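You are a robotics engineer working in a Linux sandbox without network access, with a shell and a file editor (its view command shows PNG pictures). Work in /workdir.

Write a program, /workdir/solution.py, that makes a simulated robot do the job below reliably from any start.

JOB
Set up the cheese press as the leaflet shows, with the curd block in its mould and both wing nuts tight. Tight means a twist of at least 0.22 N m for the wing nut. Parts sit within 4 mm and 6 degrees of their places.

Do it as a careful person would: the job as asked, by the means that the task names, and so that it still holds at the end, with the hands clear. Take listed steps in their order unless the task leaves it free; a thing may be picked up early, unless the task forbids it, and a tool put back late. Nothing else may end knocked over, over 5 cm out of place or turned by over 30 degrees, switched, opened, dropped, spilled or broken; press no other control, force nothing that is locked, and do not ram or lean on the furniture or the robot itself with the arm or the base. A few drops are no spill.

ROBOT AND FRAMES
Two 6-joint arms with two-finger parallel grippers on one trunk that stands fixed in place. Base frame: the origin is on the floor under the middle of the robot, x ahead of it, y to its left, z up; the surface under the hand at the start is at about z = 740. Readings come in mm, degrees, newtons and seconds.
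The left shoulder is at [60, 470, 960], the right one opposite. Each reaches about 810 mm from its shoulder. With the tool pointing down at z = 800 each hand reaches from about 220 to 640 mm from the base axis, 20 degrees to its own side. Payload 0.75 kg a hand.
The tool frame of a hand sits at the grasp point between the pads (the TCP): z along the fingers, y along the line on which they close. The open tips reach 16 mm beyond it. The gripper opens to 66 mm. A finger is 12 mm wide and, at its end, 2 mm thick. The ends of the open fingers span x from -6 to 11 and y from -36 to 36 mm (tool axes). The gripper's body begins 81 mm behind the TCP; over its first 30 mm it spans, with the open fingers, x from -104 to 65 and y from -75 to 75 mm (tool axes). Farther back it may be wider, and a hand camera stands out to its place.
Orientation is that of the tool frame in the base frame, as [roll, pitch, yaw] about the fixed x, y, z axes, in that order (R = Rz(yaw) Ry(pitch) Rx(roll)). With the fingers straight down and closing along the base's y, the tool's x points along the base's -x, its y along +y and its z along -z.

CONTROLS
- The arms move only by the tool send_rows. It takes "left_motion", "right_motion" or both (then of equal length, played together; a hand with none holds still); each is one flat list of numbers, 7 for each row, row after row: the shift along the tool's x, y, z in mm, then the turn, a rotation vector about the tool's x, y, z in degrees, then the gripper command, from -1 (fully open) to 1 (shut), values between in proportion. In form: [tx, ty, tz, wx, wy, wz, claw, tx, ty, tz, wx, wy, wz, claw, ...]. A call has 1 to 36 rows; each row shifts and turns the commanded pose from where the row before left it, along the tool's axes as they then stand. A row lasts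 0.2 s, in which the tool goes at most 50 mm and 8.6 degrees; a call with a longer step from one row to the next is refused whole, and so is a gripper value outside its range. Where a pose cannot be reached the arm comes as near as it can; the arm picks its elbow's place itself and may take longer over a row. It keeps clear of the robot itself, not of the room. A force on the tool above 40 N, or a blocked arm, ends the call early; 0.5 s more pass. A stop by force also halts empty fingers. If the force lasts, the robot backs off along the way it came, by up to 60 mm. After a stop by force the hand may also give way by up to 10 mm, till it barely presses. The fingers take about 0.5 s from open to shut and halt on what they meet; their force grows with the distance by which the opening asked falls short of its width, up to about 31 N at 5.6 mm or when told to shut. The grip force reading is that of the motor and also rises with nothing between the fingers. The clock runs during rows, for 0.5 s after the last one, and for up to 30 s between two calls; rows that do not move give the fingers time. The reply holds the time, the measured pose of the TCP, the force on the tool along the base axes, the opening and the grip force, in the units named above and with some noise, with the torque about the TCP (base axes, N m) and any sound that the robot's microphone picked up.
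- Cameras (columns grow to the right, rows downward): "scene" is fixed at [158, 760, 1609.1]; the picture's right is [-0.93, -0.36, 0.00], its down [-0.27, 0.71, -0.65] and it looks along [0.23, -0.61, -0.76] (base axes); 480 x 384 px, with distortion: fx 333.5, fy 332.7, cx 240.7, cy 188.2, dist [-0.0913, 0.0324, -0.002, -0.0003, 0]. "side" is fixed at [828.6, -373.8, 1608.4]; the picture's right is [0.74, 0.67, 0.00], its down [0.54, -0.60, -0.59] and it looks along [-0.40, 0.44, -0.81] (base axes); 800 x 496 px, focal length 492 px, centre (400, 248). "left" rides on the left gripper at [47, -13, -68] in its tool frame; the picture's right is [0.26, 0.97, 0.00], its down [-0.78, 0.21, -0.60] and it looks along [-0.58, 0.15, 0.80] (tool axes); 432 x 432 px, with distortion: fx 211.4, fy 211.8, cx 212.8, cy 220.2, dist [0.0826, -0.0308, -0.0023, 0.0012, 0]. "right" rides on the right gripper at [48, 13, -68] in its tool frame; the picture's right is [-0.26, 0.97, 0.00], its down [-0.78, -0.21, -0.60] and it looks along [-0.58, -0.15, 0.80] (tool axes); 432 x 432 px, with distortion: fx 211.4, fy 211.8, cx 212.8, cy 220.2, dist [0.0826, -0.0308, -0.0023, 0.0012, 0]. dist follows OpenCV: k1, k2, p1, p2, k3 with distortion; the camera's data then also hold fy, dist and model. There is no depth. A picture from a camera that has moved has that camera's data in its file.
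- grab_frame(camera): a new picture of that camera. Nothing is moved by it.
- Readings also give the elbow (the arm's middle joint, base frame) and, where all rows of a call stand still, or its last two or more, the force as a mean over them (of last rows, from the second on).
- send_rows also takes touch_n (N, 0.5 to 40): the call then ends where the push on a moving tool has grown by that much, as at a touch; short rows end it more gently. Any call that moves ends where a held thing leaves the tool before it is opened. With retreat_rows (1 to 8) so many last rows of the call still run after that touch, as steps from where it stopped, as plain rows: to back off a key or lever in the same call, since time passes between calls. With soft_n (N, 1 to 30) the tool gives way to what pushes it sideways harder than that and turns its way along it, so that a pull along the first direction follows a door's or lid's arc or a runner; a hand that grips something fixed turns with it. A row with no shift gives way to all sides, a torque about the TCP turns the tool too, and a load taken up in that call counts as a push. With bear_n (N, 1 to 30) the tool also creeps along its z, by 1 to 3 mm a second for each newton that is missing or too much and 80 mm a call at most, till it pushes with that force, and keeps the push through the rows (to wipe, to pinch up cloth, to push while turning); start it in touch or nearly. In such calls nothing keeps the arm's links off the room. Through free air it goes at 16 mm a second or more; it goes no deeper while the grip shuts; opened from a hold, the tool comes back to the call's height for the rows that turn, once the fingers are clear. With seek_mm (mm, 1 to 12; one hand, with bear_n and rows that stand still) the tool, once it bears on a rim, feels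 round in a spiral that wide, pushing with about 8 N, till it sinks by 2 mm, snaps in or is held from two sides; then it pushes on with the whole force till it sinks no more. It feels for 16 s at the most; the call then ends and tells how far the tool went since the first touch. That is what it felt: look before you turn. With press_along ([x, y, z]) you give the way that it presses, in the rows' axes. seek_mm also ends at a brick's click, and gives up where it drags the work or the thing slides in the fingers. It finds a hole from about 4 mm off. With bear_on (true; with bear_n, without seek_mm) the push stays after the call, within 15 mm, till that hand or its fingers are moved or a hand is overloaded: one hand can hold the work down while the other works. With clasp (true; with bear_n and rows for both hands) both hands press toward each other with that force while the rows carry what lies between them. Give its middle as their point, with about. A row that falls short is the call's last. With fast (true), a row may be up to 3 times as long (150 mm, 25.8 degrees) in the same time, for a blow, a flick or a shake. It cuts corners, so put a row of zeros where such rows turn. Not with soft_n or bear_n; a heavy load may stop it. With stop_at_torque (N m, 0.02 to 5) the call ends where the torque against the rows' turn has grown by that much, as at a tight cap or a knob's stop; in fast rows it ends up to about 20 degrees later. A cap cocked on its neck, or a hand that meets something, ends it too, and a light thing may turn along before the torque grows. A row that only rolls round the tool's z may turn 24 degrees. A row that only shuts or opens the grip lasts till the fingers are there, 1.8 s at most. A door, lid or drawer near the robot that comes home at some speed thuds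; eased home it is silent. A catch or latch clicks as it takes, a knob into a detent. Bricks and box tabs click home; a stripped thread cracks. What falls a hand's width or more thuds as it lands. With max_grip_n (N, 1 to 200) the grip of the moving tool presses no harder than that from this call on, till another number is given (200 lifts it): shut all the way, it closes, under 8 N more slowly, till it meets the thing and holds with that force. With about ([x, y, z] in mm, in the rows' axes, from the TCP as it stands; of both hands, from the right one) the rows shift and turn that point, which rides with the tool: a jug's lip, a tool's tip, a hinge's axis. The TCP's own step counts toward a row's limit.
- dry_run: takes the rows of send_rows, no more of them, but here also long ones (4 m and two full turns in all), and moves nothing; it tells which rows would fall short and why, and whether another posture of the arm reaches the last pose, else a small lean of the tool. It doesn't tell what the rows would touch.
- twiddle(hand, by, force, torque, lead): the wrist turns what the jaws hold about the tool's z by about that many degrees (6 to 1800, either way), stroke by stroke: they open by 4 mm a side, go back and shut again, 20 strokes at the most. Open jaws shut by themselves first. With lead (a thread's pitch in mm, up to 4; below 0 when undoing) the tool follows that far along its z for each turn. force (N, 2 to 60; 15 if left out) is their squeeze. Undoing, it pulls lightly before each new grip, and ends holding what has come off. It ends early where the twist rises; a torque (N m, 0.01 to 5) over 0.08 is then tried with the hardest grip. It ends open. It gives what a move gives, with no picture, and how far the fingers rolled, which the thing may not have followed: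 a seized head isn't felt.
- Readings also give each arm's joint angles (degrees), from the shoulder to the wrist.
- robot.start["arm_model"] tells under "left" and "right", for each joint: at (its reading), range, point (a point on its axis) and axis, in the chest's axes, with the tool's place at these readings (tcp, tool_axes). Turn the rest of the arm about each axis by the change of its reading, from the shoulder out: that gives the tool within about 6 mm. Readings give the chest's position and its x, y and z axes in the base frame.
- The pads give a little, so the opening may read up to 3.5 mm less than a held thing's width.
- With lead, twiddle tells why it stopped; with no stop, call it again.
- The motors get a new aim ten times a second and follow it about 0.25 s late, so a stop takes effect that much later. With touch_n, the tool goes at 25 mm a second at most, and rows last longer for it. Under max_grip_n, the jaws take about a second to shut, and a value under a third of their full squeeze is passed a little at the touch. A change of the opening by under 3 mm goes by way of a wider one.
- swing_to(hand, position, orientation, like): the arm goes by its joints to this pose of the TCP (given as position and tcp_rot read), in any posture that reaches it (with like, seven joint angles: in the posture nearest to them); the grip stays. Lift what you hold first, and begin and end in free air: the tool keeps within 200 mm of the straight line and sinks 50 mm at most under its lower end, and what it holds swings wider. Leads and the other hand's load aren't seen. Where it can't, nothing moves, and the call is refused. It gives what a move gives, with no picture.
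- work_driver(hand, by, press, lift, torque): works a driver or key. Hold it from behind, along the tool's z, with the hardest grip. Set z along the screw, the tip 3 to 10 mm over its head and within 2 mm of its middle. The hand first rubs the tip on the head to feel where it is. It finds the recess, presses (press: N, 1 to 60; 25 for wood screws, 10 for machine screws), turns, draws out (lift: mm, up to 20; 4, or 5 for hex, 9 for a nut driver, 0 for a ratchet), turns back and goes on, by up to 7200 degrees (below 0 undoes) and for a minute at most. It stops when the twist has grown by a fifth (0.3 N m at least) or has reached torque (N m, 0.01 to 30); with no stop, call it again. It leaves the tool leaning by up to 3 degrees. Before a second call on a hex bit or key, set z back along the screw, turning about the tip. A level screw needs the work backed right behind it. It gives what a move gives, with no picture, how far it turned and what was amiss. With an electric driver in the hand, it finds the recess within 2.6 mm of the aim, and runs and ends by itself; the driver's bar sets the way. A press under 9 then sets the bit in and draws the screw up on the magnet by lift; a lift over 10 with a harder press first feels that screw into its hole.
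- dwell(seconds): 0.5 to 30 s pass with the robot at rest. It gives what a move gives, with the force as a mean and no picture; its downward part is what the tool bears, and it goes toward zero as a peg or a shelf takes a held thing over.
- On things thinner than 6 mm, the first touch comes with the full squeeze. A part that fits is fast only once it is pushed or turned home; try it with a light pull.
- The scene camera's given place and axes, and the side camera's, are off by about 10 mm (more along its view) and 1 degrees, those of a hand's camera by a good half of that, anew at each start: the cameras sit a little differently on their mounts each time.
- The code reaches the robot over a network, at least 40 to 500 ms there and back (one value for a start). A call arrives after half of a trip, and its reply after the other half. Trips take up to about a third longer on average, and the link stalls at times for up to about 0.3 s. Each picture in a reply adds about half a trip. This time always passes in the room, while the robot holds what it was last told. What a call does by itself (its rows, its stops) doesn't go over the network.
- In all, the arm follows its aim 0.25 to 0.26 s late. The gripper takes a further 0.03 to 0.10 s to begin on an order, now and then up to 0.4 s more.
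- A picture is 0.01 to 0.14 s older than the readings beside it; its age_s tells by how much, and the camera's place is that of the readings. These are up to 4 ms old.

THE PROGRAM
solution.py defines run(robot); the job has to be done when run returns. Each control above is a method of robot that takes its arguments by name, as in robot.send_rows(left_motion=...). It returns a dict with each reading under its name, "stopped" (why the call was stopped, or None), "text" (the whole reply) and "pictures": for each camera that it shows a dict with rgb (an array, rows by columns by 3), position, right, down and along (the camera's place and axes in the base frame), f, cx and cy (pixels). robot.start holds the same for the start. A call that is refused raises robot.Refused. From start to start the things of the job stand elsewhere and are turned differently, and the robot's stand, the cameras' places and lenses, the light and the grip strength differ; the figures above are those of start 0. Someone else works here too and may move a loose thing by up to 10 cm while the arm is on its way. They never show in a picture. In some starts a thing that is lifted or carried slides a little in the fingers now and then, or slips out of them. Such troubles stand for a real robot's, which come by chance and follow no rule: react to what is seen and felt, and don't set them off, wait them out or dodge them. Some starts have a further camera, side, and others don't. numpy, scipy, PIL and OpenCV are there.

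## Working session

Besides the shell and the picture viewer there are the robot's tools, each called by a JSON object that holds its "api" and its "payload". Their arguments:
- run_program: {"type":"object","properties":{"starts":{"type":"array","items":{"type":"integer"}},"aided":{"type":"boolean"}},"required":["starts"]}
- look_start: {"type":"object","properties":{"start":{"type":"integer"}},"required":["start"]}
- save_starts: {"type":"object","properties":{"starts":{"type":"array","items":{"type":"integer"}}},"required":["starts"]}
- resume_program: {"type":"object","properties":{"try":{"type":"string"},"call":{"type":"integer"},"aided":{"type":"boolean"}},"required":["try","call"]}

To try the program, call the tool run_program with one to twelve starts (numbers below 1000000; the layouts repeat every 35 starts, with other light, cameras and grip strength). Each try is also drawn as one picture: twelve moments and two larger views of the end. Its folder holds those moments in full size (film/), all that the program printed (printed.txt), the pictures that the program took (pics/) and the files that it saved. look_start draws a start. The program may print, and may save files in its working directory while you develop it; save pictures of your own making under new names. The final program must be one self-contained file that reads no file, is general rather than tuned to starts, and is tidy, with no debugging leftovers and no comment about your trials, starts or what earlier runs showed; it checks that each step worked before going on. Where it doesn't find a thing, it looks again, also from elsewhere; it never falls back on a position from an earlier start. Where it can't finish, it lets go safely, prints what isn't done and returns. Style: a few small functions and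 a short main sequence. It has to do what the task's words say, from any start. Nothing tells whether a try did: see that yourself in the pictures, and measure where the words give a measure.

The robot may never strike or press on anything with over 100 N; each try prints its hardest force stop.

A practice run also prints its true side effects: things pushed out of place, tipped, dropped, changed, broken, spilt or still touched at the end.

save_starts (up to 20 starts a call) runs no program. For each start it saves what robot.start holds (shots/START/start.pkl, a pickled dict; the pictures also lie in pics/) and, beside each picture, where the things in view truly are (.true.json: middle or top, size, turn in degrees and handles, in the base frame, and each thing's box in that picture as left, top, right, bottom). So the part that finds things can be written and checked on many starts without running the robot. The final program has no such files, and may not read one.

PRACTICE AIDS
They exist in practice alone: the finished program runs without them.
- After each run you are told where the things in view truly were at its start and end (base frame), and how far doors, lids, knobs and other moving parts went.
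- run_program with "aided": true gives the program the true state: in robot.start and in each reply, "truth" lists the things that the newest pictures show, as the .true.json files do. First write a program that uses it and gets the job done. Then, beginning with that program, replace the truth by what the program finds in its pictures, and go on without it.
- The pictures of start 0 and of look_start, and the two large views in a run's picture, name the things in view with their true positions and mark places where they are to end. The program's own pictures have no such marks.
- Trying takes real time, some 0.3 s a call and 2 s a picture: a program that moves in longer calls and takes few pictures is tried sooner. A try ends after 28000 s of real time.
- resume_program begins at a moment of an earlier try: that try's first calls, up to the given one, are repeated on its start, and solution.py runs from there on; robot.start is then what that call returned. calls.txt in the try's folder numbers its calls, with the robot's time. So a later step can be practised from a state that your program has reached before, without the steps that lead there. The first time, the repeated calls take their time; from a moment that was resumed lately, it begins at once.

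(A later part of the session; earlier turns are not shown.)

```bash
cd /workdir; cat src/g_work.py
```

```text
# ---------------------------------------------------------------- the work

LOOKOUTS = ((290, 450, 15, 0), (300, 220, 0, -10), (280, 40, -10, 0), (420, 60, -45, 10), (460, 200, 0, 0), (480, 400, -15, -10))
LATTICE = [np.array((x, y * side)) for side in (-1, 1) for y in (90, 270, 450) for x in (660, 490, 320)]
COUNTS = {kind: 1 + (kind in ("sleeve", "nut")) for kind in COLOURS}
NEAR, ASKEW, HELD = (6, 6, 0.7, 0.7, 0.7, 5), (3, 3, 3, 3, 3, 3), (3, 0.4, 3, 0.7, 5, 0.7)
STANDING, KNOWN = (3, 3, 2, 0.5, 0.5, 1.5), (0.4, 0.4, 0.4, 0.15, 0.15, 0.25)
SEATED, THREADED = (3, 3, 3, 2, 2, 2), (2, 2, 2, 0.3, 0.3, 40)
PITCH, TIGHT, FORK, PAD, IDLE = 1.25, 0.36, 26, 3.5, 52


class Bench:
    def __init__(self, robot):
        self.robot, self.parts = robot, []
        self.arms = [Arm(robot, side) for side in ("left", "right")]
        self.busy = self.arms[0]

    def use(self, arm):
        if arm is not self.busy:
            self.busy.park()
        self.busy = arm
        return arm

    def nearer(self, spot):
        return min(self.arms, key=lambda arm: norm(arm.shoulder[:2] - spot))

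    def loose(self, *kinds):
        return [part for part in self.parts if part.kind in kinds and part.seat is None]

    @property
    def base(self):
        return self.loose("base")[0]

    def is_stationed(self, tolerance):
        return min(norm(ends - rods(STATION), axis=1).max() for ends in permutations(rods(self.base.pose))) < tolerance

    def place(self, part, pose):
        """Notes where a part is; what is seated goes with the base."""
        part.pose = min((pose @ yaw for yaw in symmetries(part.kind)), key=lambda pose: norm(pose - part.pose))
        for other in self.parts:
            if other.seat is not None:
                other.pose = self.base.pose @ other.seat

    # ------------------------------------------------------------ looking

    def peer(self, spot, swing=0):
        """A picture of a spot on the table, from cruising height."""
        arm = self.use(self.nearer(spot))
        bearing, distance = arm.bearing(spot), norm(spot - arm.shoulder[:2])
        radius = np.clip(distance - 90, 260, 520)
        lean = np.clip((distance - radius - 90) / 6, -25, 15)
        arm.travel(arm.above(flat(*arm.shoulder[:2], bearing - swing / 4) @ shift(radius) @ turn("z", swing) @ downward(lean)))
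        return arm.look()

    def stoop(self, spot, swing):
        """A picture of a spot on the table, from as close as the hand can safely come."""
        arm, others = self.use(self.nearer(spot)), solids(self.parts) + [PLATFORM]
        for back, lean in product(range(90, 250, 20), (0, 15, -15, 30, 45)):
            tool = flat(*spot, arm.bearing(spot) + swing, TABLE + 20) @ downward(lean) @ shift(15, 0, -back)
            if arm.slack(tool) > 5 and gap(hand(OPEN), tool, others) > 25:
                arm.travel(tool)
                return arm.look()
        return self.peer(spot, swing)

    def refit(self, view, part, spread=NEAR):
        """Corrects a part's pose by a picture. False if it does not show where it should, None if that place is hidden."""
        pose = part.pose
        if spread != KNOWN and part.kind != "curd" and pose[2, 3] < TABLE + 6 and pose[2, 2] > 0.995:
            pose = flat(*part.spot, heading(pose[:, 0]))
        elif spread != KNOWN and part.kind != "base" and pose[2, 2] < 0.995:
            spread = ASKEW
        spread = np.maximum(spread, {"curd": (0, 0, 4, 6, 6, 0), "nut": (0, 0, 0, 0, 0, 20)}.get(part.kind, 0))
        found = search(view, part.kind, pose, spread, solids(self.parts, part))
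        if found.quality < 0.22 or found.share < 0.08:
            return False if found.share > 0.15 else None
        self.place(part, found.pose)
        return True

    def miss(self, part):
        """A part that does not show from close by is sought from above. If it is there after all, it is trusted next time."""
        if norm(part.spot - part.missed) > 5:
            part.missed = part.spot
            raise Mishap(f"the {part.kind} does not show where it was")

    def confirm(self, arm, part, spread=NEAR):
        """A close look before the hand goes down."""
        planned, part.doubtful = part.spot, True
        if not self.refit(arm.look(), part, spread):
            self.miss(part)
        if norm(part.spot - planned) > 12:
            raise Mishap(f"the {part.kind} has moved")

    def relocate(self, part):
        """Looks for a part where it was believed to be, then round about, then all over the table."""
        views = [self.peer(part.spot)]
        if self.refit(views[0], part, LEVEL):
            return
        known = [other for other in self.parts if other is not part and (other.seat is None or part.kind != "base")]
        for spot, swing in [(part.spot, 40), (part.spot, -40)] + [(spot, swing) for swing in (0, 35) for spot in LATTICE]:
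            views.append(self.peer(spot, swing))
            for found in find(views[-2:], part.kind, known):
                return self.place(part, found.pose)
        raise Stuck(f"the {part.kind} cannot be found")

    def inspect(self, arm, part):
        """Measures how the part lies in the hand, where it may have slid or swung, and returns the picture."""
        view, believed, spin = arm.look(), arm.pose @ inv(part.hold), 20 * (part.kind == "nut")
        pads, slides = arm.pose @ shift(3, 0, 8), np.arange(-3, part.shape.corners[:, 2].max() / 2.5 + 3, 3)
        starts = [shift(z=-slide) @ pads @ turn("y", swing) @ inv(pads) @ believed @ turn("z", yaw)
                  for slide, swing, yaw in product(slides, (0, 7, -7, 15, -15), {0, spin, -spin})]
        colour, freedom = (0, 80) if part.kind == "block" else (0.5, 200)
        found = max((view.fit(part.shape, start, np.add(HELD, (0, 0, 0, 0, 0, spin / 2))) for start in starts),
                    key=lambda found: found.quality + colour * view.agreement(part.kind, found.pose)
                    - norm(untwist(inv(believed) @ found.pose)[:5]) / freedom)
        part.pose, part.hold = found.pose, inv(found.pose) @ arm.pose
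        if found.quality < 0.3 or norm(untwist(inv(believed) @ found.pose)[3:5]) > 12:
            raise Mishap(f"the {part.kind} has shifted in the fingers")
        return view

    # ------------------------------------------------------------ handling

    def pick(self, part, way):
        """Takes a part as planned, after a close look."""
        arm, part.pose = self.use(way.arm), way.source
        arm.opening = way.opening
        arm.travel(way.source @ way.approach @ BACK)
        self.confirm(arm, part)
        tool = part.pose @ way.approach
        if arm.slack(tool) < 0:
            part.doubtful = False
            raise Mishap(f"the {part.kind} is too far for this grip")
        part.failed.append(way.width)
        arm.move(tool @ shift(z=-27))
        arm.trim(tool @ shift(z=-27), 1.5)
        arm.move(tool @ shift(z=-8), 6)
        if arm.sink(tool) > 4.5:
            raise Mishap(f"the fingers do not get round the {part.kind}")
        arm.ease()
        if abs(arm.force[2]) < 5:
            arm.trim(tool, 2)
        hold = way.hold @ shift(*(inv(tool) @ arm.pose)[:3, 3] * (1, 0, 1))
        arm.grip(0, max_grip_n=12 if part.kind == "curd" else 200)
        width = min(way.width, FITS[part.kind].width)
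        if not max(width - 3.5, 1.5) < arm.width < way.width + 3:
            arm.grip(way.opening)
            raise Mishap(f"the {part.kind} was not caught")
        part.hold, part.failed, arm.least_width = hold, [], max(width - 5, 1.5)
        arm.lift(30, 12)

    def carry(self, arm, part, goal):
        """Takes the tool to the goal low over the table, and higher where something is in the way."""
        others = solids(self.parts, part) + [PLATFORM]

        def clear(tool):
            pose = tool @ inv(part.hold)
            return (apply(pose, part.shape.corners)[:, 2].min() > TABLE + 25 and gap(hand(loosened(part.kind)), tool, others) > 16
                    and min(gap(part.shape, shift(z=-slide) @ pose, others) for slide in (0, 22)) > 16)

        change = arm.solve(goal) - arm.joints
        path = [arm.true_pose(arm.joints + k * change) for k in np.linspace(0, 1, 2 + int(max(abs(change) / (3, 5, 5, 8, 8, 8))))]
        heights = [next((z for z in np.arange(tool[2, 3], CRUISE, 12) if clear(arm.above(tool, z))), CRUISE) for tool in path]
        path = [arm.above(tool, max(heights[max(i - 1, 0):i + 3])) for i, tool in enumerate(path)]
        arm.follow(line(arm.pose, path[0], 25) + path[1:] + line(path[-1], goal, 25))

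    def let_go(self, arm, part):
        part.pose, part.hold, arm.least_width = arm.pose @ inv(part.hold), None, -math.inf
        arm.ease()
        opening = min(arm.width + 11, OPEN)
        arm.grip(opening, max_grip_n=200)
        if part.kind == "curd" and arm.width < opening - 3:  # the fingertips have met the mould's walls
            arm.grip(arm.width - 2)
            arm.lift(12, 4)
            arm.grip(opening)
        if abs(arm.pose[2, 1]) > 0.55:  # the part rests on the lower finger and has to slide off
            arm.grip(OPEN)
            tip = shift(*apply(arm.pose, (4, -33 * np.sign(arm.pose[2, 1]), 14.5)))
            swing = [tip @ righting(arm.pose, angle) @ inv(tip) @ arm.pose for angle in np.linspace(0, tilt(-arm.pose[:, 2]), 12)]
            arm.follow(takewhile(lambda tool: arm.slack(tool) > 0, swing), free=False)
        arm.lift(55)

    def put_down(self, arm, part, goal):
        tool = goal @ landing(part.kind, part.hold)
        self.carry(arm, part, shift(z=30) @ tool)
        arm.sink(shift(z=-3) @ tool)
        self.let_go(arm, part)
        was_level, part.pose = tilt(part.pose[:, 2]) < 12, flat(*part.spot, heading(part.pose[:, 0]))
        part.doubtful = not (was_level and self.refit(arm.look(), part))

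    def recover(self):
        """After a mishap: sets down what the hand still holds, and looks for whatever may have moved."""
        arm = self.busy
        for part in self.parts:
            if part.hold is not None and arm.least_width > -math.inf:
                arm.lift(40)
                held = Carry(0, arm, hold=part.hold, width=round(arm.width))
                way = plan_landing([held], part, held, solids(self.parts, part), [])
                if not way:
                    raise Stuck(f"there is no room for the {part.kind}")
                self.put_down(arm, part, way.goal)
            elif part.hold is not None:
                fallen = arm.pose @ inv(part.hold)
                part.pose, part.hold = flat(*fallen[:2, 3], heading(fallen[:, 0])), None
        if arm.opening < OPEN and any(part.doubtful for part in self.parts):
            arm.lift(50)
            arm.grip(OPEN, max_grip_n=200)
        for part in self.parts:
            if part.doubtful:
                self.relocate(part)
                part.doubtful = False
                if part.kind in FITS and part.kind != "nut":
                    self.adopt(part)

    def adopt(self, part):
        """A part may have come to rest just where it belongs."""
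        for side, pose, yaw in product((1, -1), equivalents(part), symmetries(part.kind)):
            seat = seat_on(self.base.pose, part.kind, side) @ yaw
            error = untwist(inv(seat) @ pose)
            if norm(error[:2]) < 4.5 and abs(error[2]) < 3.5 and norm(error[3:5]) < 4 and abs(error[5]) < 6 + 10 * (part.kind == "sleeve"):
                part.pose, part.seat = seat, inv(self.base.pose) @ seat
                return

    def insert(self, arm, part, seat):
        """Lowers the held part to its seat on the base. Where it does not go in, tries again a little to the side."""
        fit = FITS[part.kind]
        rise = fit.entry - fit.seat

        def tool(z, aside=(0, 0)):
            pose = shift(*aside, z) @ self.base.pose @ seat @ part.hold
            if arm.slack(pose) < -3:
                raise Mishap(f"the {part.kind} cannot reach its seat in this grip")
            return pose

        def has_gone_in(depth):
            self.inspect(arm, part)
            error = untwist(inv(self.base.pose @ seat) @ part.pose)
            return error[2] < depth + 5 and norm(error[3:5]) < 4

        self.carry(arm, part, tool(rise + 40))
        self.base.doubtful, seen = True, [self.refit(self.inspect(arm, part), self.base, KNOWN)]
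        aside, drift = np.zeros(2), turn("z", arm.bearing(self.base.spot))[:2, 0] * 0.8
        for attempt in range(6):
            arm.follow([tool(rise + 16)])
            seen.append(self.refit(self.inspect(arm, part), self.base, KNOWN))
            if False in seen and True not in seen:
                self.miss(self.base)
            arm.settle(tool(rise + 4, aside))
            depth = rise + 9 - tip_height(part.hold) if part.kind == "curd" else fit.drop - 1
            home = tool(depth, aside - drift)
            if self.start_thread(arm, part, home) if part.kind == "nut" else arm.wriggle(home) and has_gone_in(depth):
                if part.kind == "curd":
                    arm.trim(tool(depth), 0.7)
                    if arm.pose[2, 3] < tool(depth - 3)[2, 3]:
                        arm.move(tool(depth + 1), 2, free=False)
                self.base.doubtful = False
                return
            aside = turn("z", 137 * attempt)[:2, 0] * (0.5 + 0.2 * attempt) + np.clip(18 * part.pose[:2, 2], -1.6, 1.6)
            arm.move(arm.above(arm.pose, tool(rise + 16)[2, 3] + 6), 6, free=False)
        raise Mishap(f"the {part.kind} does not go in")

    def is_seated(self, view, part, seat):
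        self.refit(view, self.base, STANDING)
        goal, enclosed = self.base.pose @ seat, part.kind in ("curd", "block")
        found = sight(view, part.kind, goal, LEVEL if enclosed else SEATED, solids(self.parts, part))
        error = untwist(inv(goal) @ found.pose)
        return found.quality > 0.42 - 0.15 * enclosed and norm(error[:2]) < 5 and (enclosed or abs(error[2]) < 4.5)

    def start_thread(self, arm, nut, home):
        """Sets the nut on the rod's end and turns it under light pressure. True if it then holds against a pull."""
        arm.sink(home)
        start, nut.turned, nut.bears = upright(arm.pose @ inv(nut.hold)), 165 - arm.joints[5], False
        arm.follow([start @ turn("z", 1400 * k) @ shift(2.2 * math.sin(math.pi * min(1.5 * k, 1)), 0, -4 - k)
                    @ turn("z", -(1400 + nut.turned) * k) @ nut.hold for k in np.linspace(0, 1, 45)[1:]], free=False)
        level = arm.pose
        for pull in range(2, 17, 2):
            arm.move(shift(z=pull) @ level, free=False)
            rise = arm.pose[2, 3] - level[2, 3]
            if rise > 6 or arm.force[2] < -7 and rise < pull - 2:
                break
        held = rise < 6 or arm.force[2] < -9
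        if held:
            arm.move(shift(z=-1) @ level, free=False)
        return held

    def straddle(self, arm, nut, offset=0.0):
        """Sets the half-open fingers to both sides of the hub, between the wings, with a stroke of the wrist ahead."""
        def stance():
            pose = flat(*nut.spot, heading(nut.pose[:, 0]), self.base.pose[2, 3] + ROD_TOP + 9)
            return min((pose @ yaw @ downward() @ shift(-offset) for yaw in symmetries("nut")), key=lambda tool: abs(arm.solve(tool)[5] + 80))

        self.use(arm).grip(OPEN)
        if offset or not arm.aligned or norm((stance() - arm.pose)[:3, 3]) > 8:
            arm.travel(shift(z=35) @ stance())
            self.sight_nut(arm.look(), nut)
            arm.settle(stance(), 1)
        else:
            arm.roll(arm.solve(stance())[5] - arm.goal[5], pace=22)
        arm.grip(FORK)
        if arm.width > FORK + 3:
            arm.grip(OPEN)
            arm.lift(35)
            raise Mishap("the fingers have met the nut's wings")

    def sight_nut(self, view, nut):
        found = search(view, "nut", nut.pose, THREADED, solids(self.parts, nut))
        if found.quality < 0.18:
            nut.seat, nut.doubtful = None, True
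            raise Mishap("the nut is not on its rod")
        nut.pose = upright(found.pose)
        nut.seat = inv(self.base.pose) @ nut.pose

    def advance(self, nut, angle):
        """Notes how far the nut went with a stroke of that angle, the first part of which is idle."""
        angle = max(angle - IDLE, 0)
        nut.pose = nut.pose @ shift(z=-PITCH * angle / 360) @ turn("z", -angle)
        nut.seat, nut.turned = inv(self.base.pose) @ nut.pose, nut.turned + angle

    def tow(self, tow):
        """Pinches a rod and draws the base along."""
        arm, base = self.use(tow.arm), self.base
        arm.opening = 40
        arm.travel(shift(z=85) @ tow.tools[0])
        self.confirm(arm, base)
        slip = min(rods(base.pose) - rods(tow.track[0])[0], key=norm)
        tools = [shift(*slip * k) @ tool for k, tool in zip(np.linspace(1, 0, len(tow.tools)), tow.tools)]
        arm.settle(tools[0], 1.5)
        arm.grip(0)
        lead = np.zeros(3)
        for tool in tools[1:] + tools[-1:] * 2:
            if not 4 < arm.width < 11 or arm.slack(shift(*lead) @ tool) < 0 or not arm.follow([shift(*lead) @ tool], free=False):
                break
            lead += 0.6 * (tool[:3, 3] - arm.pose[:3, 3])
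            lead *= min(1, 70 / (norm(lead) + 1e-9))
        arm.ease()
        self.place(base, tow.track[np.argmin([norm(tool[:3, 3] - arm.pose[:3, 3]) for tool in tools])])
        arm.grip(40)
        arm.lift(85)

    def push(self, part):
        """Slides a part that no grip can take with the shut fingers."""
        arm, start, end = plan_push(self.arms, part, solids(self.parts, part))
        if not arm:
            raise Stuck(f"the {part.kind} is out of reach")
        self.use(arm).opening = OPEN
        arm.travel(arm.above(start, start[2, 3] + 100))
        self.confirm(arm, part)
        arm.grip(0)
        arm.move(shift(z=45) @ start)
        level = shift(z=max(arm.sink(start) - 4, 0))
        arm.follow(line(level @ start, level @ end, 8), free=False)
        part.pose, part.failed = shift(*(end - start)[:2, 3] * 0.6) @ part.pose, [0] * (part.failed.count(0) + 1)
        arm.ease()

    def move_aside(self, part, side=1, taboo=()):
        """Sets a part down in a free place from where it can be seated. False if no hand can take it."""
        taker = plan_taker(self.arms, part, self.base.pose if self.is_stationed(25) else STATION, side)
        way = plan_shift(self.arms, part, taker, solids(self.parts, part), [(SHAPES["base"], STATION), *taboo])
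        if way:
            self.pick(part, way)
            self.put_down(way.arm, part, way.goal)
        return bool(way)

    def make_accessible(self, part, side):
        """Moves the part to a handier place, or a neighbour out of the way of the fingers, or pushes the part."""
        neighbours = [other for other in self.loose(*FITS) if other is not part and gap(part.shape, part.pose, solids([other])) < 45]
        crowded = next(pickups(self.arms, part, solids(set(self.parts) - {part, *neighbours})), None)
        if np.count_nonzero(part.failed) > 2 or not (self.move_aside(part, side) or crowded and any(map(self.move_aside, neighbours))):
            self.push(part)

    # ------------------------------------------------------------ steps, each true once it is done

    def survey(self):
        """Finds the parts, and with their help the arms' joint offsets."""
        views = []
        self.arms[1].park()
        for arm, (x, y, yaw, lean) in product(self.arms, LOOKOUTS):
            self.use(arm).travel(flat(x, y * arm.sign, yaw * arm.sign, CRUISE + 5) @ downward(lean))
            views.append(arm.look())
        for kinds, spread in ((("leaflet", "base", "bar", "mould", "board", "grid", "block"), ROUGH), (COUNTS, LEVEL)):
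            self.parts = []
            for kind in kinds:
                self.parts += find(views, kind, self.parts, COUNTS[kind], spread)
            calibrate(self.arms, self.parts)
            for view in views:
                view.pose = view.arm.true_pose(view.joints) @ view.arm.mount
        for kind in ("base", "bar", "mould", "block", "curd", "sleeve", "nut"):
            while len(self.loose(kind)) < COUNTS[kind]:
                self.parts.append(Part(kind, flat(560, 300 if kind in ("mould", "curd") else -300, 0)))
                self.relocate(self.parts[-1])
        return True

    def uncover_grid(self):
        """Takes the curd off the grid, where it may lie and even hide it."""
        curd = self.loose("curd")[0]
        if not self.loose("grid"):
            self.parts.append(Part("grid", flat(*curd.spot, heading(curd.pose[:, 0]))))
        grid = self.loose("grid")[0]
        if gap(curd.shape, curd.pose, solids([grid])) > 4:
            return True
        if not self.move_aside(curd):
            self.push(curd)
        grid.doubtful = True

    def fetch_base(self):
        """Brings the base to where the hands can stand upright over both rods."""
        if self.is_stationed(13):
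            return True
        tow, track, blocking = plan_tows(self.arms, self.base, [part for part in self.parts if part is not self.base and part.seat is None])
        if not any(self.move_aside(part, taboo=track) for part in blocking):
            self.tow(tow)
            for part in blocking:
                part.doubtful = True

    def seated(self, kind, side=0):
        return next((part for part in self.parts if part.kind == kind and part.seat is not None
                     and side * (part.spot - self.base.spot)[1] >= 0), None)

    def install(self, kind, side=0):
        if self.seated(kind, side):
            return True
        if not self.is_stationed(25) and not self.fetch_base():
            return False
        seat = seat_on(self.base.pose, kind, side)
        ways = [(plan_seating(self.arms, part, seat, solids(self.parts, part)), part) for part in self.loose(kind)]
        way, part = min(ways, key=lambda pair: (pair[1].pose[2, 3] < TABLE + 25, pair[0].cost if pair[0] else 100 + norm(pair[1].spot - seat[:2, 3])))
        if not way or part.failed and way.cost > 8:
            return self.make_accessible(part, side)
        arm, seat = way.arm, inv(self.base.pose) @ way.goal
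        self.use(arm).opening = OPEN
        arm.travel(shift(z=FITS[kind].entry - FITS[kind].seat + 40) @ way.goal @ way.hold)
        self.confirm(arm, self.base, STANDING)
        self.base.doubtful = False
        self.pick(part, way)
        self.insert(arm, part, seat)
        if kind == "nut":
            seat, part.arm = inv(self.base.pose) @ upright(arm.pose @ inv(part.hold)), arm
        self.let_go(arm, part)
        if kind == "nut" or self.is_seated(arm.look(), part, seat):
            part.seat, part.pose, part.doubtful = seat, self.base.pose @ seat, False

    def run_down(self, side, angle=math.inf):
        """Spins a nut on by its wings until it has made that angle or begins to bear."""
        if not self.install("nut", side):
            return False
        nut = self.seated("nut", side)
        while nut.turned < angle and not nut.bears:
            if nut.turned > 3600:
                nut.seat, nut.doubtful = None, True
                raise Mishap("the nut turns without going down")
            self.straddle(nut.arm, nut)
            self.advance(nut, nut.arm.roll(165 - nut.arm.joints[5], pace=16 if nut.turned < 1600 else 5, stop_at_torque=0.13))
            nut.bears = nut.arm.stopped and nut.turned > 1400
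        nut.arm.grip(OPEN)
        return True

    def tighten(self, side):
        """Pushes both wings round in small steps until the twist is well above the mark."""
        if not self.run_down(side):
            return False
        nut = self.seated("nut", side)
        arm = nut.arm
        self.straddle(arm, nut, PAD)
        start, wrist, angle = arm.true_pose(arm.goal) @ shift(PAD), arm.joints[5], 25
        while arm.joints[5] < 160 and arm.torque[2] < TIGHT and norm(apply(arm.pose, (PAD, 0, 0))[:2] - nut.spot) < 6:
            angle += 3 if angle > IDLE - 15 else 6
            arm.follow([start @ turn("z", angle) @ shift(-PAD)], free=False)
        tight = arm.torque[2] >= TIGHT and angle > IDLE - 25
        self.advance(nut, arm.joints[5] - wrist)
        arm.roll(-15)
        arm.grip(OPEN)
        arm.lift(40)
        return tight

    def persist(self, step, *arguments):
        for _ in range(16):
            try:
                self.recover()
                if step(*arguments):
                    return
            except Mishap as mishap:
                print(f"Trying again: {mishap}.")
        raise Stuck("it went wrong too often")

    def withdraw(self):
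        """Sets down what is held and takes the hands clear."""
        for part in self.parts:
            part.doubtful = False
        for action in (self.recover, lambda: self.busy.grip(OPEN, max_grip_n=200), self.busy.park):
            with suppress(Exception):
                action()


def run(robot):
    bench = Bench(robot)
    steps = [("find the parts", bench.survey), ("uncover the grid", bench.uncover_grid), ("place the base", bench.fetch_base)]
    steps += [(f"fit the {kind}", bench.install, kind) for kind in ("grid", "mould", "curd", "block", "bar")]
    steps += [("fit the right sleeve", bench.install, "sleeve", -1), ("fit the left sleeve", bench.install, "sleeve", 1),
              ("screw on the right nut", bench.run_down, -1, 1900), ("screw on the left nut", bench.run_down, 1),
              ("tighten the left nut", bench.tighten, 1), ("tighten the right nut", bench.tighten, -1),
              ("check the left nut", bench.tighten, 1), ("check the right nut", bench.tighten, -1)]
    try:
        while steps:
            bench.persist(*steps[0][1:])
            steps.pop(0)
        print("The press is set up.")
    except Exception as reason:
        print(f"Gave up: {reason}. Not done: {', '.join(step[0] for step in steps)}.")
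    finally:
        bench.withdraw()
```

```bash
cd /workdir; cat dev/hunt0.py dev/h3.py dev/ht.py dev/pl.py dev/x_common.py dev/x_drop.py dev/dv.py dev/build.sh dev/mm.sh
```

```text
def clues(view, kind, others):
    """Per pixel: the doubled direction of edges that no known part accounts for, and whether the colour is the part's."""
    dx, dy = [cv2.Sobel(view.features, cv2.CV_32F, *order, scale=1 / 8) for order in ((1, 0), (0, 1))]
    energy, colour = (dx ** 2 + dy ** 2).sum(2), view.mask(kind)
    fresh = cv2.dilate(colour, np.ones((5, 5))) & (cv2.dilate(view.blind, np.ones((5, 5))) == 0)
    for shape, pose in others:
        for pixel in view.outline(shape, pose, others)[1].round().astype(int):
            cv2.circle(fresh, pixel.tolist(), 3, 0, -1)
    weight = fresh / (energy + 0.05 ** 2)
    return np.dstack([(dx ** 2 - dy ** 2).sum(2) * weight, 2 * (dx * dy).sum(2) * weight, (colour - 0.5) * (1 - view.blind)]).astype(np.float32)


def rate(shape, poses, views, maps):
    """How well the shape's outline follows the clues in all views, for each of many poses."""
    index = np.linspace(0, len(shape.points) - 1, 70).astype(int)
    inward = shape.left[index] + shape.right[index]
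    points, tangents, left, right, inward = [values @ poses[:, :3, :3].transpose(0, 2, 1)
        for values in (shape.points[index], shape.tangents[index], shape.left[index], shape.right[index], -inward * 1.5)]
    points += poses[:, None, :3, 3]
    total = 0
    for view, clue in zip(views, maps):
        rays = view.pose[:3, 3] - points
        facing = 1 * ((rays * left).sum(2) > 0) + ((rays * right).sum(2) > 0)
        pixels = view.project(points)
        u, v = (view.project(points + tangents) - pixels).transpose(2, 0, 1)
        cos, sin, _ = sample(clue, pixels).transpose(2, 0, 1)
        edge = ((v * v - u * u) * cos - 2 * u * v * sin) / (u * u + v * v + 1e-9)
        colour = sample(clue, view.project(points + inward))[..., 2]
        weights = np.array((0, 1, 0.4))[facing] * np.sqrt(u * u + v * v)
        total += (weights * (edge + COLOUR * colour)).sum(1) / (weights.sum(1) + 1e-9)
    return total / len(views)

COLOUR = 0.25

def scatter(poses, middle, mm, degrees):
    steps = np.tile(np.eye(4), (len(poses), 1, 1))
    steps[:, :3, :3] = Rotation.from_rotvec(np.random.normal(size=(len(poses), 3)) * degrees, degrees=True).as_matrix()
    steps[:, :3, 3] = np.random.normal(size=(len(poses), 3)) * mm
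    return poses @ shift(*middle) @ steps @ shift(*-middle)


def grounded(shape, poses):
    poses[:, 2, 3] += np.maximum(TABLE - 1 - (poses[:, 2, :3] @ shape.corners.T).min(1) - poses[:, 2, 3], 0)
    return poses


def hunt(views, kind, known, hints=()):
    shape, others = SHAPES[kind], solids(known)
    middle = np.array((0, 0, shape.corners[:, 2].max() / 2))
    maps = [clues(view, kind, others) for view in views]
    def blurred(mm):
        sigma = mm * 0.75
        return [cv2.GaussianBlur(clue, (0, 0), sigma) * np.float32((sigma, sigma, 1)) for clue in maps]
    spots = []
    heat = [cv2.GaussianBlur(norm(clue[..., :2], axis=2), (0, 0), 2 + shape.radius / 8) * (clue[..., 2] > 0) + 1e-9 for clue in maps]
    for view, h in zip(views, heat):
        pixels = np.c_[np.unravel_index(np.random.choice(h.size, 6000, p=h.ravel() / h.sum(dtype=float)), h.shape)[::-1]]
        z = TABLE + np.random.choice((12, 25, 200), (6000, 1)) * np.random.random((6000, 1)) + middle[2] * .6
        spots.append(view.ground(pixels, z))
    spots = np.vstack(spots)
    spots = spots[(spots[:, 0] > 150) & (spots[:, 0] < 860) & (abs(spots[:, 1]) < 650)]
    spots = spots[(spots[:, 2] < TABLE + 50) | (np.min([other.distances(apply(inv(place), spots)) for other, place in others], axis=0) < shape.radius / 2 + 10)]
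    votes = sum(np.sqrt(sample(h, view.project(spots[None]))[0]) for view, h in zip(views, heat))
    spots = spots[np.random.choice(len(spots), 16000, p=votes ** 3 / (votes ** 3).sum(dtype=float))] if len(spots) else spots
    hull = ConvexHull(shape.corners)
    areas = norm(np.cross(*np.diff(hull.points[hull.simplices], axis=1).transpose(1, 0, 2)), axis=1)
    rests = np.array([turn("y", -tilt(-n)) @ turn("z", -heading(-n)) for n in hull.equations[:, :3]])
    poses = np.tile(np.eye(4), (len(spots), 1, 1))
    poses[:, :3, :3] = Rotation.from_euler("z", np.random.random((len(spots), 1)) * 360, degrees=True).as_matrix()
    poses[:, :3, 3] = spots
    poses = poses @ rests[np.random.choice(len(areas), len(spots), p=areas / areas.sum())] @ shift(*-middle)
    poses = grounded(shape, poses)
    grain = 2.5 + shape.radius / 20
    scores = rate(shape, poses, views, blurred(grain))
    for count, mm in ((600, grain), (300, grain * 0.7), (100, grain * 0.5), (40, 1.5)):
        poses = np.r_[poses[np.argsort(-scores)[:count]], np.reshape(hints, (-1, 4, 4))]
        clue = blurred(max(mm, 1.5))
        scores = rate(shape, poses, views, clue)
        for _ in range(6000 // count if count > 100 else 25):
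            trials = grounded(shape, scatter(poses, middle, mm * 0.6, mm * 40 / shape.corners[:, 1:].max()))
            rated = rate(shape, trials, views, clue)
            poses[rated > scores], scores = trials[rated > scores], np.maximum(rated, scores)
    order = np.argsort(-scores)
    return poses[order], scores[order]
exec(open('/workdir/dev/ht.py').read()); exec(open('/workdir/dev/hunt0.py').read())
C=cases('032','033')
def f(j):
    r,i,e=C[j]; V=[mkview(d) for d in e['V']]; known=[Part(k,p) for k,p,s in e['known']]; t=time.time()
    W=V[:3] if norm(e['start'][:2,3]-e['truth']['centre'][:2])<130 else V[3:e['wide']][-3:]
    P,S=hunt(W,e['kind'],known); a=show(e,P[0])+' s%.2f'%S[0]
    P,S=hunt(V[-3:],e['kind'],known)
    return f"{r}:{i} {e['kind']} t{e['truth']['tilt']} z{e['truth']['centre'][2]-740:.0f} | {a} | {show(e,P[0])} s{S[0]:.2f} {time.time()-t:.0f}s"
par(f,C)
import os; os.environ['OMP_NUM_THREADS']=os.environ['OPENBLAS_NUM_THREADS']='1'
exec(open('/workdir/dev/pl.py').read()); cv2.setNumThreads(1)
MID=dict(grid=6,mould=25,curd=20,block=20,bar=9,sleeve=10,nut=12)
def cases(*runs):
    out=[]; last=None
    for r,i,e in all_events(*runs):
        key=(r,e['kind'],e['truth']['tilt']//12,tuple(np.round(np.array(e['truth']['centre'])/20)))
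        if key==last or len(e['V'])<len(e['views']) or r=='032_60' and i>4 or r=='033_65' and 15<i: continue
        last=key; out.append((r,i,e))
    return out
def judge(e,pose):
    t=e['truth']; k=e['kind']; d=apply(pose,(0,0,MID[k]))-t['centre']; a=tilt(pose[:,2]); b=t['tilt']
    if k not in('block','nut'): a,b=min(a,180-a),min(b,180-b)
    y=0 if k=='sleeve' else (heading(pose[:,0])-t['yaw']+90)%180-90
    return d,a-b,y
def show(e,pose):
    d,a,y=judge(e,pose); ok=norm(d[:2])<13 and abs(d[2])<6 and abs(a)<12 and abs(y)<12
    return ('ok ' if ok else 'pos' if norm(d[:2])<30 else 'BAD')+' %d,%d,%d t%d y%d'%(*d,a,y)
def par(f,C):
    import multiprocessing as mp
    with mp.Pool(2) as p:
        for x in p.imap(f,range(len(C))):
            if x: print(x,flush=True)
# offline planner harness on drop events
import sys; sys.path.insert(0,'/workdir/dev')
from ev import *
import ev
load('a_geometry','b_shapes','c_view','d_arm','e_scene','f_plan','g_work',g=globals())
def desc(T): return '(%.0f,%.0f,%.0f|%.0f t%.0f)'%(*T[:3,3],heading(T[:,0]),tilt(T[:,2]))
def bench(r,e):
    d=f'/workdir/runs/{r.split("_")[0]}_start{r.split("_")[1]}/'
    f=max((f for f in glob.glob(d+'state_*.pkl') if int(f.split('_')[-1][:-4])<e['views'][0]),key=lambda f:int(f.split('_')[-1][:-4]))
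    A,P,i=pickle.load(open(f,'rb')); b=Bench.__new__(Bench); b.arms=[]
    for x in A: a=Arm.__new__(Arm); vars(a).update(x); b.arms.append(a)
    b.parts=[Part(k,p) for k,p,s in e['known']]
    for p,(k,_,s) in zip(b.parts,e['known']):
        if s: p.seat=inv(b.base.pose)@p.pose
    part=Part(e['kind'],e['pose']); b.parts.append(part); return b,part
def all_events(*runs):
    for f in sorted(sum((glob.glob(f'/workdir/runs/{r}*/events.pkl') for r in runs),[])):
        r=f.split('/')[-2].replace('_start','_')
        for i,e in enumerate(events(r)): yield r,i,e

# ---- dev helpers
import sys,pickle,os,time,functools,traceback
np.set_printoptions(suppress=True,linewidth=200,precision=1)
CALL_CAP=1300
def desc(T): return '(%.0f,%.0f,%.0f|%.0f t%.0f)'%(*T[:3,3],heading(T[:,0]),np.degrees(np.arccos(min(1,abs(T[2,2])))))
def vec(v): return '['+' '.join('%.1f'%x for x in v)+']'
_log=open('trace.txt','w',buffering=1); _d=[0]; _calls=[0]; _pics=[]
def log(*a): print('%4d'%_calls[0],' '*_d[0],*a,file=_log)
def fmt(x):
    if isinstance(x,Part): return x.kind+desc(x.pose)
    if isinstance(x,Arm): return x.side[0].upper()
    if isinstance(x,Carry): return f'{x.arm.side[0].upper()}{np.degrees(np.arccos(min(1,-x.hold[2,2]))):.0f} c{x.cost:.1f} ->'+desc(x.goal)
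    if isinstance(x,Tow): return f'{x.arm.side[0].upper()} c{x.cost:.1f} ->'+desc(x.track[-1])
    if isinstance(x,np.ndarray): return desc(x) if x.shape==(4,4) else vec(x)
    if isinstance(x,(View,list,tuple,dict)): return ''
    return getattr(x,'__name__',None) or str(x)
def traced(cls,name,quiet=False):
    f=getattr(cls,name)
    @functools.wraps(f)
    def g(self,*a,**k):
        if name=='persist': save(self,'state_%d.pkl'%_calls[0])
        log(name,*[fmt(x) for x in a if not quiet]); _d[0]+=1
        try: r=f(self,*a,**k)
        except Exception as e:
            if not hasattr(e,'seen'): e.seen=1; log('!!',type(e).__name__,str(e)[:150],'' if isinstance(e,(Mishap,Stuck)) else traceback.format_exc())
            raise
        finally: _d[0]-=1
        if r is False: log(name,'FAILED')
        if name=='relocate': log(' at',fmt(a[0]),[(t['centre'],t['yaw'],t['tilt']) for k,t in _pics[-1].truth if k==a[0].kind])
        if name=='survey': log(*[fmt(p) for p in self.parts],*[vec(a.offset) for a in self.arms])
        return r
    setattr(cls,name,g)
for n in ('persist','survey','relocate','pick','tow','push','withdraw','stand_up'):
    if hasattr(Bench,n): traced(Bench,n)
for n in ('put_down','insert','start_thread','straddle','tighten'): traced(Bench,n,True)
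def _wrap(cls,name,after):
    f=getattr(cls,name)
    def g(self,*a,**k):
        r=f(self,*a,**k); after(self,r,*a,**k); return r
    setattr(cls,name,g)
def _read(self,r,reply):
    if reply is not self.robot.start: _calls[0]+=1
    if _calls[0]>CALL_CAP: log('CAP'); raise SystemExit
    self.reply=reply
    if 'sound' in reply and reply['sound'] or 'icrophone' in reply['text']: log('SOUND',reply.get('sound'),reply['text'][-200:])
    if self.stopped: log('STOP',self.side,(reply['stopped'] or [l for l in reply['text'].split('\n') if 'out of reach' in l][0])[:150])
_wrap(Arm,'read',_read)
_KIND={'press base':'base','drain grid':'grid','cheese mould':'mould','curd block':'curd','press block':'block','cross bar':'bar','spacer sleeve':'sleeve','wing nut':'nut','curd board':'board','leaflet':'leaflet'}
_MID=dict(base=87.5,grid=6,mould=25,curd=20,block=20,bar=9,sleeve=10,nut=12,board=6,leaflet=130)
class _Spy:
    def __init__(s,r): s.r=r; s.reply={}
    def grab_frame(s,**k): s.reply=s.r.grab_frame(**k); return s.reply
_look0=Arm.look
def _look(self):
    r=self.robot; self.robot=s=_Spy(r)
    try: v=_look0(self)
    finally: self.robot=r
    _calls[0]+=1; v.n=_calls[0]; v.items=[]; v.truth=[(_KIND.get(t['name']),t) for t in s.reply.get('truth',[])]; _pics.append(v)
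    while len(_pics)>16: _store(_pics.pop(0))
    return v
Arm.look=_look
def true_rel(view,kind,pose,base):
    T=[t for k,t in view.truth if k==kind]; B=[t for k,t in view.truth if k=='base']
    if not T or not B: return ''
    mid=apply(pose,(0,0,_MID[kind])); t=min(T,key=lambda t:norm(t['centre']-mid)); b=B[0]
    yaw=min((b['yaw']+d for d in(0,180)),key=lambda y:abs((y-heading(base[:,0])+180)%360-180))
    tr=apply(inv(flat(*b['centre'][:2],yaw)),t['centre']); be=apply(inv(base),mid)
    return 'true'+vec(tr-(0,0,_MID[kind]))+' y%d t%d'%((t['yaw']-yaw+90)%180-90,t['tilt'])+' err'+vec(be-tr)
def spy(name,label):
    f=getattr(Bench,name)
    def g(self,view,part,*a,**k):
        p=part.pose; q=[]; global sight; s0=sight
        def s1(*a,**k): r=s0(*a,**k); q.append((a[1],r)); return r
        sight=s1
        try: r=f(self,view,part,*a,**k)
        finally:
            sight=s0; b=max((s for k,s in q if k==part.kind),key=lambda s:s.quality)
            if name=='is_seated': p=self.base.pose@a[0]
            H=[h for h in self.parts if h.hold is not None]
            x=true_rel(view,part.kind,b.pose,self.base.pose) if name=='is_seated' else true_rel(view,H[0].kind,H[0].pose,self.base.pose) if H and part.kind=='base' else ''
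            log(label,part.kind,vec(untwist(inv(p)@b.pose)),'q%.2f sh%.2f'%(b.quality,b.share),x); view.items.append((part.kind,b.pose))
        if r is not None and not r: log('MISS',[(t['centre'],t['yaw'],t['tilt']) for k,t in view.truth if k==part.kind])
        return r
    setattr(Bench,name,g)
spy('refit','see'); spy('is_seated','CHECK'); spy('sight_nut','NUT')
_inspect=Bench.inspect
def inspect(self,arm,part):
    h=part.hold; q=[]; f0=View.fit
    def f1(*a,**k): r=f0(*a,**k); q.append(r); return r
    View.fit=f1
    try: return _inspect(self,arm,part)
    finally:
        View.fit=f0; log('held',vec(untwist(h@inv(part.hold))),'w',arm.width,'q%.2f'%max([s.quality for s in q if s.pose is part.pose]+[0]),true_rel(_pics[-1],part.kind,part.pose,self.base.pose)); _pics[-1].items.append((part.kind,part.pose))
Bench.inspect=inspect
def F(a): return vec(a.reply[a.side+'_wrist_force'])
def _trim(self,r,pose,tolerance):
    if tolerance<.55 or norm((self.pose-pose)[:2,3])>tolerance: log('trimmed',vec(self.pose[:3,3]-pose[:3,3]))
_wrap(Arm,'trim',_trim)
_wrap(Arm,'align',lambda self,r: log('aligned',self.aligned,vec(self.goal-self.joints),vec(self.sag)))
_wrap(Arm,'sink',lambda self,r,pose: log('sunk',vec(self.pose[:3,3]-pose[:3,3]),'F',F(self)))
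def st(a): return 'j6 %.1f '%a.joints[5]+vec(a.pose[:3,3])+' F'+F(a)+' M%.2f lag %.1f w%.1f'%(a.torque[2],(a.aim-a.joints)[5],a.width)
_wrap(Bench,'advance',lambda self,r,nut,*b,**k: log('roll %.0f'%nut.turned,st(nut.arm)))
def _fol(self,r,poses,free=True,**k):
    f=sys._getframe(2).f_code.co_name; g=sys._getframe(3).f_code.co_name
    if f in('tighten','wriggle','start_thread') or g=='start_thread' and f=='move': log(' ',f[:5],st(self))
_wrap(Arm,'follow',_fol)
def _store(v):
    if hasattr(v,'rgb'):
        with open('views.seq','ab') as f: pickle.dump(dict(n=v.n,rgb=v.rgb,f=v.focal[0],fy=v.focal[1],cx=v.centre[0],cy=v.centre[1],dist=v.dist,pose=v.pose,blind=v.blind>.1,items=v.items,truth=v.truth,side=v.arm.side,joints=v.joints),f)
def dump():
    while _pics: _store(_pics.pop(0))
def save(b,name):
    pickle.dump(([{k:v for k,v in vars(a).items() if k not in('robot','reply')} for a in b.arms],[{k:(b.arms.index(v) if k=='arm' else v) for k,v in vars(p).items() if k not in('shape','sightings')} for p in b.parts],b.arms.index(b.busy)),open(name,'wb'))
def restore(robot,name):
    A,P,i=pickle.load(open(name,'rb')); b=Bench.__new__(Bench); b.robot=robot; b.arms=[]; b.parts=[]
    for d in A: a=Arm.__new__(Arm); vars(a).update(d); a.robot=robot; a.read(robot.start); b.arms.append(a)
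    for d in P:
        q=Part(d['kind'],d['pose']); vars(q).update(d); b.parts.append(q)
        if 'arm' in d: q.arm=b.arms[d['arm']]
    b.busy=b.arms[i]; return b
_run=run
def run(robot):
    try: _run(robot)
    except SystemExit: print('call cap')
    finally: log('cpu %.0f'%time.process_time()); dump()

# ---- dev: injected drops
_plan=dict(left=None); _rng=[None]; _count={}; _events=[]
TRUTH_GUIDED=True; DROP_P=(1,.15,0)
class Dropper:
    def __init__(s,r): s.r=r; s.start=r.start; s.Refused=r.Refused
    def __getattr__(s,n): return getattr(s.r,n)
    def send_rows(s,**k):
        h='left' if 'left_motion' in k else 'right'; R=np.reshape(k[h+'_motion'],(-1,7)).copy()
        if _plan['left'] is not None and R[0,6]>.99:
            if _plan.get('frac') is not None: _plan['left']=int(_plan.pop('frac')*len(R))
            if _plan['left']<len(R):
                i=_plan['left']; _plan['left']=None; R=R[:i+2]; R[i:,6]=max(1-2*(_plan['w']+8)/66,-1)
                if len(R)-i<2: R=np.r_[R,[[0,0,0,0,0,0,R[-1,6]]]]
                s.r.send_rows(**{h+'_motion':R.ravel().tolist()}); r=s.r.send_rows(**{h+'_motion':[0,0,0,0,0,0,R[-1,6]]}); _calls[0]+=1
                return dict(r,stopped='injected slip',**{h+'_grip_width':0.0})
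            _plan['left']-=len(R)
        return s.r.send_rows(**k)
_insert=Bench.insert
def insert(self,arm,part,seat):
    n=_count[id(part)]=_count.get(id(part),-1)+1; g=_rng[0]
    if g.random()<DROP_P[min(n,2)]*(.5 if part.kind in('grid','mould') else 1):
        _plan.update(w=arm.width,left=0,frac=None)
        if g.random()<.8: _plan['frac']=g.random()**.5*.999
        else:
            _plan['left']=None; c=self.carry
            def carry(*a): del self.carry; c(*a); _plan['left']=0
            self.carry=carry
    try: return _insert(self,arm,part,seat)
    finally: _plan['left']=None; vars(self).pop('carry',None)
Bench.insert=insert
def true_item(self,part,views):
    T=[t for v in views[::-1] for k,t in v.truth if k==part.kind and not any(o is not part and o.kind==k and norm(apply(o.pose,(0,0,_MID[k]))-t['centre'])<14 for o in self.parts)]
    return T[0] if T else None
def true_pose(self,part,views,t):
    others=solids(self.parts,part); out=[]
    B=[t for v in views for k,t in v.truth if k=='base']; c=np.array(t['centre'],float)
    if B: c[:2]+=(self.base.spot-B[0]['centre'][:2])*(norm(c[:2]-self.base.spot)<200)
    if t['tilt']<3 or t['tilt']>177: Rs=[turn('z',t['yaw'])@turn('x',t['tilt'])]
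    elif part.kind=='sleeve': Rs=[turn('z',f)@turn('y',t['tilt']) for f in range(0,360,15)]
    else:
        Rs=[]
        for f in range(0,360,15):
            Rs+=[R for R in [min((turn('z',f)@turn('y',t['tilt'])@turn('z',p) for p in range(0,180,3)),key=lambda R:abs((heading(R[:,0])-t['yaw']+90)%180-90)+20*abs(R[2,0]))]]
        if 60<t['tilt']<130: Rs+=[turn('z',t['yaw']+d)@turn('x',t['tilt']) for d in(0,180)]
    for R in Rs:
        p0=pose=shift(*c)@R@shift(z=-_MID[part.kind]); q=[]
        for v in list(views[-3:])*2:
            s=v.fit(part.shape,pose,(1.5,1.5,1.5,3,3,3),others,None,(4,2,2)); pose=s.pose; q.append(s.quality+.5*v.agreement(part.kind,pose,others))
        out.append((np.mean(q[-3:])-norm(untwist(inv(p0)@pose))/60,pose))
    q,pose=max(out,key=lambda o:o[0])
    if t['tilt']<2: pose=flat(*pose[:2,3],heading(pose[:,0]),c[2]-_MID[part.kind])
    return q,pose
_relocate=Bench.relocate
def relocate(self,part):
    if part.kind not in FITS or not self.loose('base') or not self.is_stationed(40): return _relocate(self,part)
    part.events=getattr(part,'events',0)+1
    if part.events>7: raise Stuck('too many')
    p0=part.pose; spot=part.spot.copy(); views=[self.peer(spot,s) for s in(0,40,-40)]; wide=3
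    t=true_item(self,part,views)
    for s in LATTICE:
        if t: break
        views.append(self.peer(s)); t=true_item(self,part,views)
    if not t: raise Stuck('lost')
    c=np.array(t['centre'][:2])
    if norm(c-spot)>130: views+=[self.peer(c,s) for s in(0,35)]
    if norm(c-self.base.spot)<170:
        other=[a for a in self.arms if a is not self.nearer(c)][0]; self.nearer=lambda s:other
        views.append(self.peer(c)); del self.nearer
    wide=len(views); part.pose=flat(*c,0,t['centre'][2]-_MID[part.kind]); c=c+_rng[0].normal(size=2)*5
    views+=[self.stoop(c,s) for s in(0,50,-50)]; t=true_item(self,part,views)
    q,part.pose=true_pose(self,part,views,t)
    _events.append(dict(kind=part.kind,start=p0,views=[v.n for v in views],wide=wide,truth=t,pose=part.pose,known=[(o.kind,o.pose,o.seat is not None) for o in self.parts if o is not part]))
    pickle.dump(_events,open('events.pkl','wb'))
    log('EVENT',len(_events)-1,part.kind,'from',desc(p0),'true',t['centre'],t['yaw'],'t',t['tilt'],'fit',desc(part.pose),'q%.2f'%q,'rel',vec(apply(inv(self.base.pose),t['centre'])))
    for v in views: v.items.append((part.kind,part.pose))
if TRUTH_GUIDED: Bench.relocate=relocate
def _run(robot):
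    _rng[0]=np.random.default_rng(int(robot.start['pictures']['scene']['rgb'].sum()))
    bench=Bench(Dropper(robot))
    for s in (bench.survey,bench.uncover_grid,bench.fetch_base): bench.persist(s)
    for a in [(k,) for k in("grid","mould","curd","block","bar")]+[('sleeve',-1),('sleeve',1),('nut',-1),('nut',1)]:
        try: bench.persist(bench.install,*a)
        except Exception as e:
            print('skip',a,repr(e))
            for p in bench.parts: p.doubtful=False
    bench.withdraw()
import pickle,glob,sys,time,json
import numpy as np
np.set_printoptions(suppress=True,linewidth=200,precision=2)
def load(*names,g=None):
    for n in names: exec(compile(open(f'/workdir/src/{n}.py').read(),n,'exec'),g)
load('a_geometry','b_shapes','c_view',g=globals())
def mosaic(ims,n,f='/workdir/view/a.png'):
    ims=list(ims)
    while len(ims)%n: ims.append(ims[0]*0)
    cv2.imwrite(f,np.vstack([np.hstack(ims[i:i+n]) for i in range(0,len(ims),n)]))
def draw(v,items,size=432,zoom=False,label='',blind=True):
    P=[(v.outline(s,T)[1],c) for s,T,c in items]; c=np.array([215.5,215.5]); r=216
    if zoom and sum(len(p) for p,_ in P):
        uv=np.vstack([p for p,_ in P]); c=(uv.min(0)+uv.max(0))/2; r=np.ptp(uv,axis=0).max()/2+10
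    s=size/2/r; M=np.array([[-s,0,size/2+s*c[0]],[0,-s,size/2+s*c[1]]])
    im=v.rgb[...,::-1].copy()
    if blind: im[...,2]=np.clip(im[...,2]+40*v.blind,0,255)
    im=cv2.warpAffine(im,M,(size,size),flags=cv2.INTER_CUBIC if s>=1 else cv2.INTER_AREA)
    for p,col in P:
        for u in p: cv2.circle(im,tuple(((M@np.r_[u,1])*8).round().astype(int).tolist()),5,col,-1,cv2.LINE_AA,3)
    cv2.putText(im,label,(3,size-6),0,.45,(0,0,255),1,cv2.LINE_AA)
    return im
def getviews(r):
    import os
    d=f'/workdir/runs/{r.split("_")[0]}_start{r.split("_")[1]}/'
    if os.path.exists(d+'views.pkl'): return {x['n']:x for x in pickle.load(open(d+'views.pkl','rb'))}
    V={}
    if os.path.exists(d+'views.seq'):
        with open(d+'views.seq','rb') as f:
            while f.peek(1): x=pickle.load(f); V[x['n']]=x
    return V
def toolpose(r,h): return frame(r[h+'_position'],Rotation.from_euler('xyz',r[h+'_tcp_rot'],degrees=True).as_matrix())
def truth(s):
    T=[]
    for f in glob.glob(f'/workdir/shots/{s%35}/pics/*.true.json'):
        for t in json.load(open(f))['things']:
            if not any(u['name']==t['name'] and u['centre']==t['centre'] for u in T): T.append(t)
    K={'press base':'base','drain grid':'grid','cheese mould':'mould','curd block':'curd','press block':'block','cross bar':'bar','spacer sleeve':'sleeve','wing nut':'nut','curd board':'board','leaflet':'leaflet'}
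    return [(K[t['name']],t) for t in T]
#!/bin/bash
# build.sh [extra files...] -> solution.py
cd /workdir; cat src/a_geometry.py src/b_shapes.py src/c_view.py src/d_arm.py src/e_scene.py src/f_plan.py src/g_work.py "$@" > solution.py; python3 -c "import ast;ast.parse(open('solution.py').read())"
#!/bin/bash
# mm.sh starts... : mock on two cores, compact output
cd /workdir; a=(); b=(); i=0; for s in "$@"; do if ((i++%2)); then b+=($s); else a+=($s); fi; done
timeout 570 python3 dev/mock1.py ${a[@]} > /tmp/m0.txt 2>&1 & : > /tmp/m1.txt; [ -n "$b" ] && timeout 570 python3 dev/mock1.py ${b[@]} > /tmp/m1.txt 2>&1; wait
cat /tmp/m0.txt /tmp/m1.txt | uniq | sed 's/The press is set up./ok/; s/Not done.*//; s/Trying again/T/' | paste -sd' ' | sed 's/} /}\n/g; s/\.0//g' | tr -s ' ' | sort -n | cut -c1-170
```

```bash
cd /workdir; dev/build.sh; time dev/mm.sh 0 7 10 19; ls runs | tail -30; free -m
```

```text
0 ok calls 560 sim 778 cpu 23 picks 11 tows 2 pulls 0 {}
7 ok calls 631 sim 836 cpu 35 picks 14 tows 2 pulls 1 {'curd hits grid': 37}
10 ok calls 551 sim 721 cpu 16 picks 11 tows 2 pulls 0 {}
19 ok calls 683 sim 901 cpu 17 picks 13 tows 2 pulls 5 {}
023_start5
024_start3
025_start10
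025_start12
025_start14
025_start15
025_start2
025_start5
026_start14
027_start14
028_start14
029_start39
029_start41
029_start42
029_start43
029_start44
030_start42
030_start43
030_start44
031_start42
032_start56
032_start57
032_start58
032_start59
032_start60
033_start61
033_start62
033_start63
033_start64
033_start65
               total        used        free      shared  buff/cache   available
Mem:            3984         322        3483          13         410        3662
Swap:              0           0           0
real	0m52.589s
user	1m8.171s
sys	0m23.092s
```

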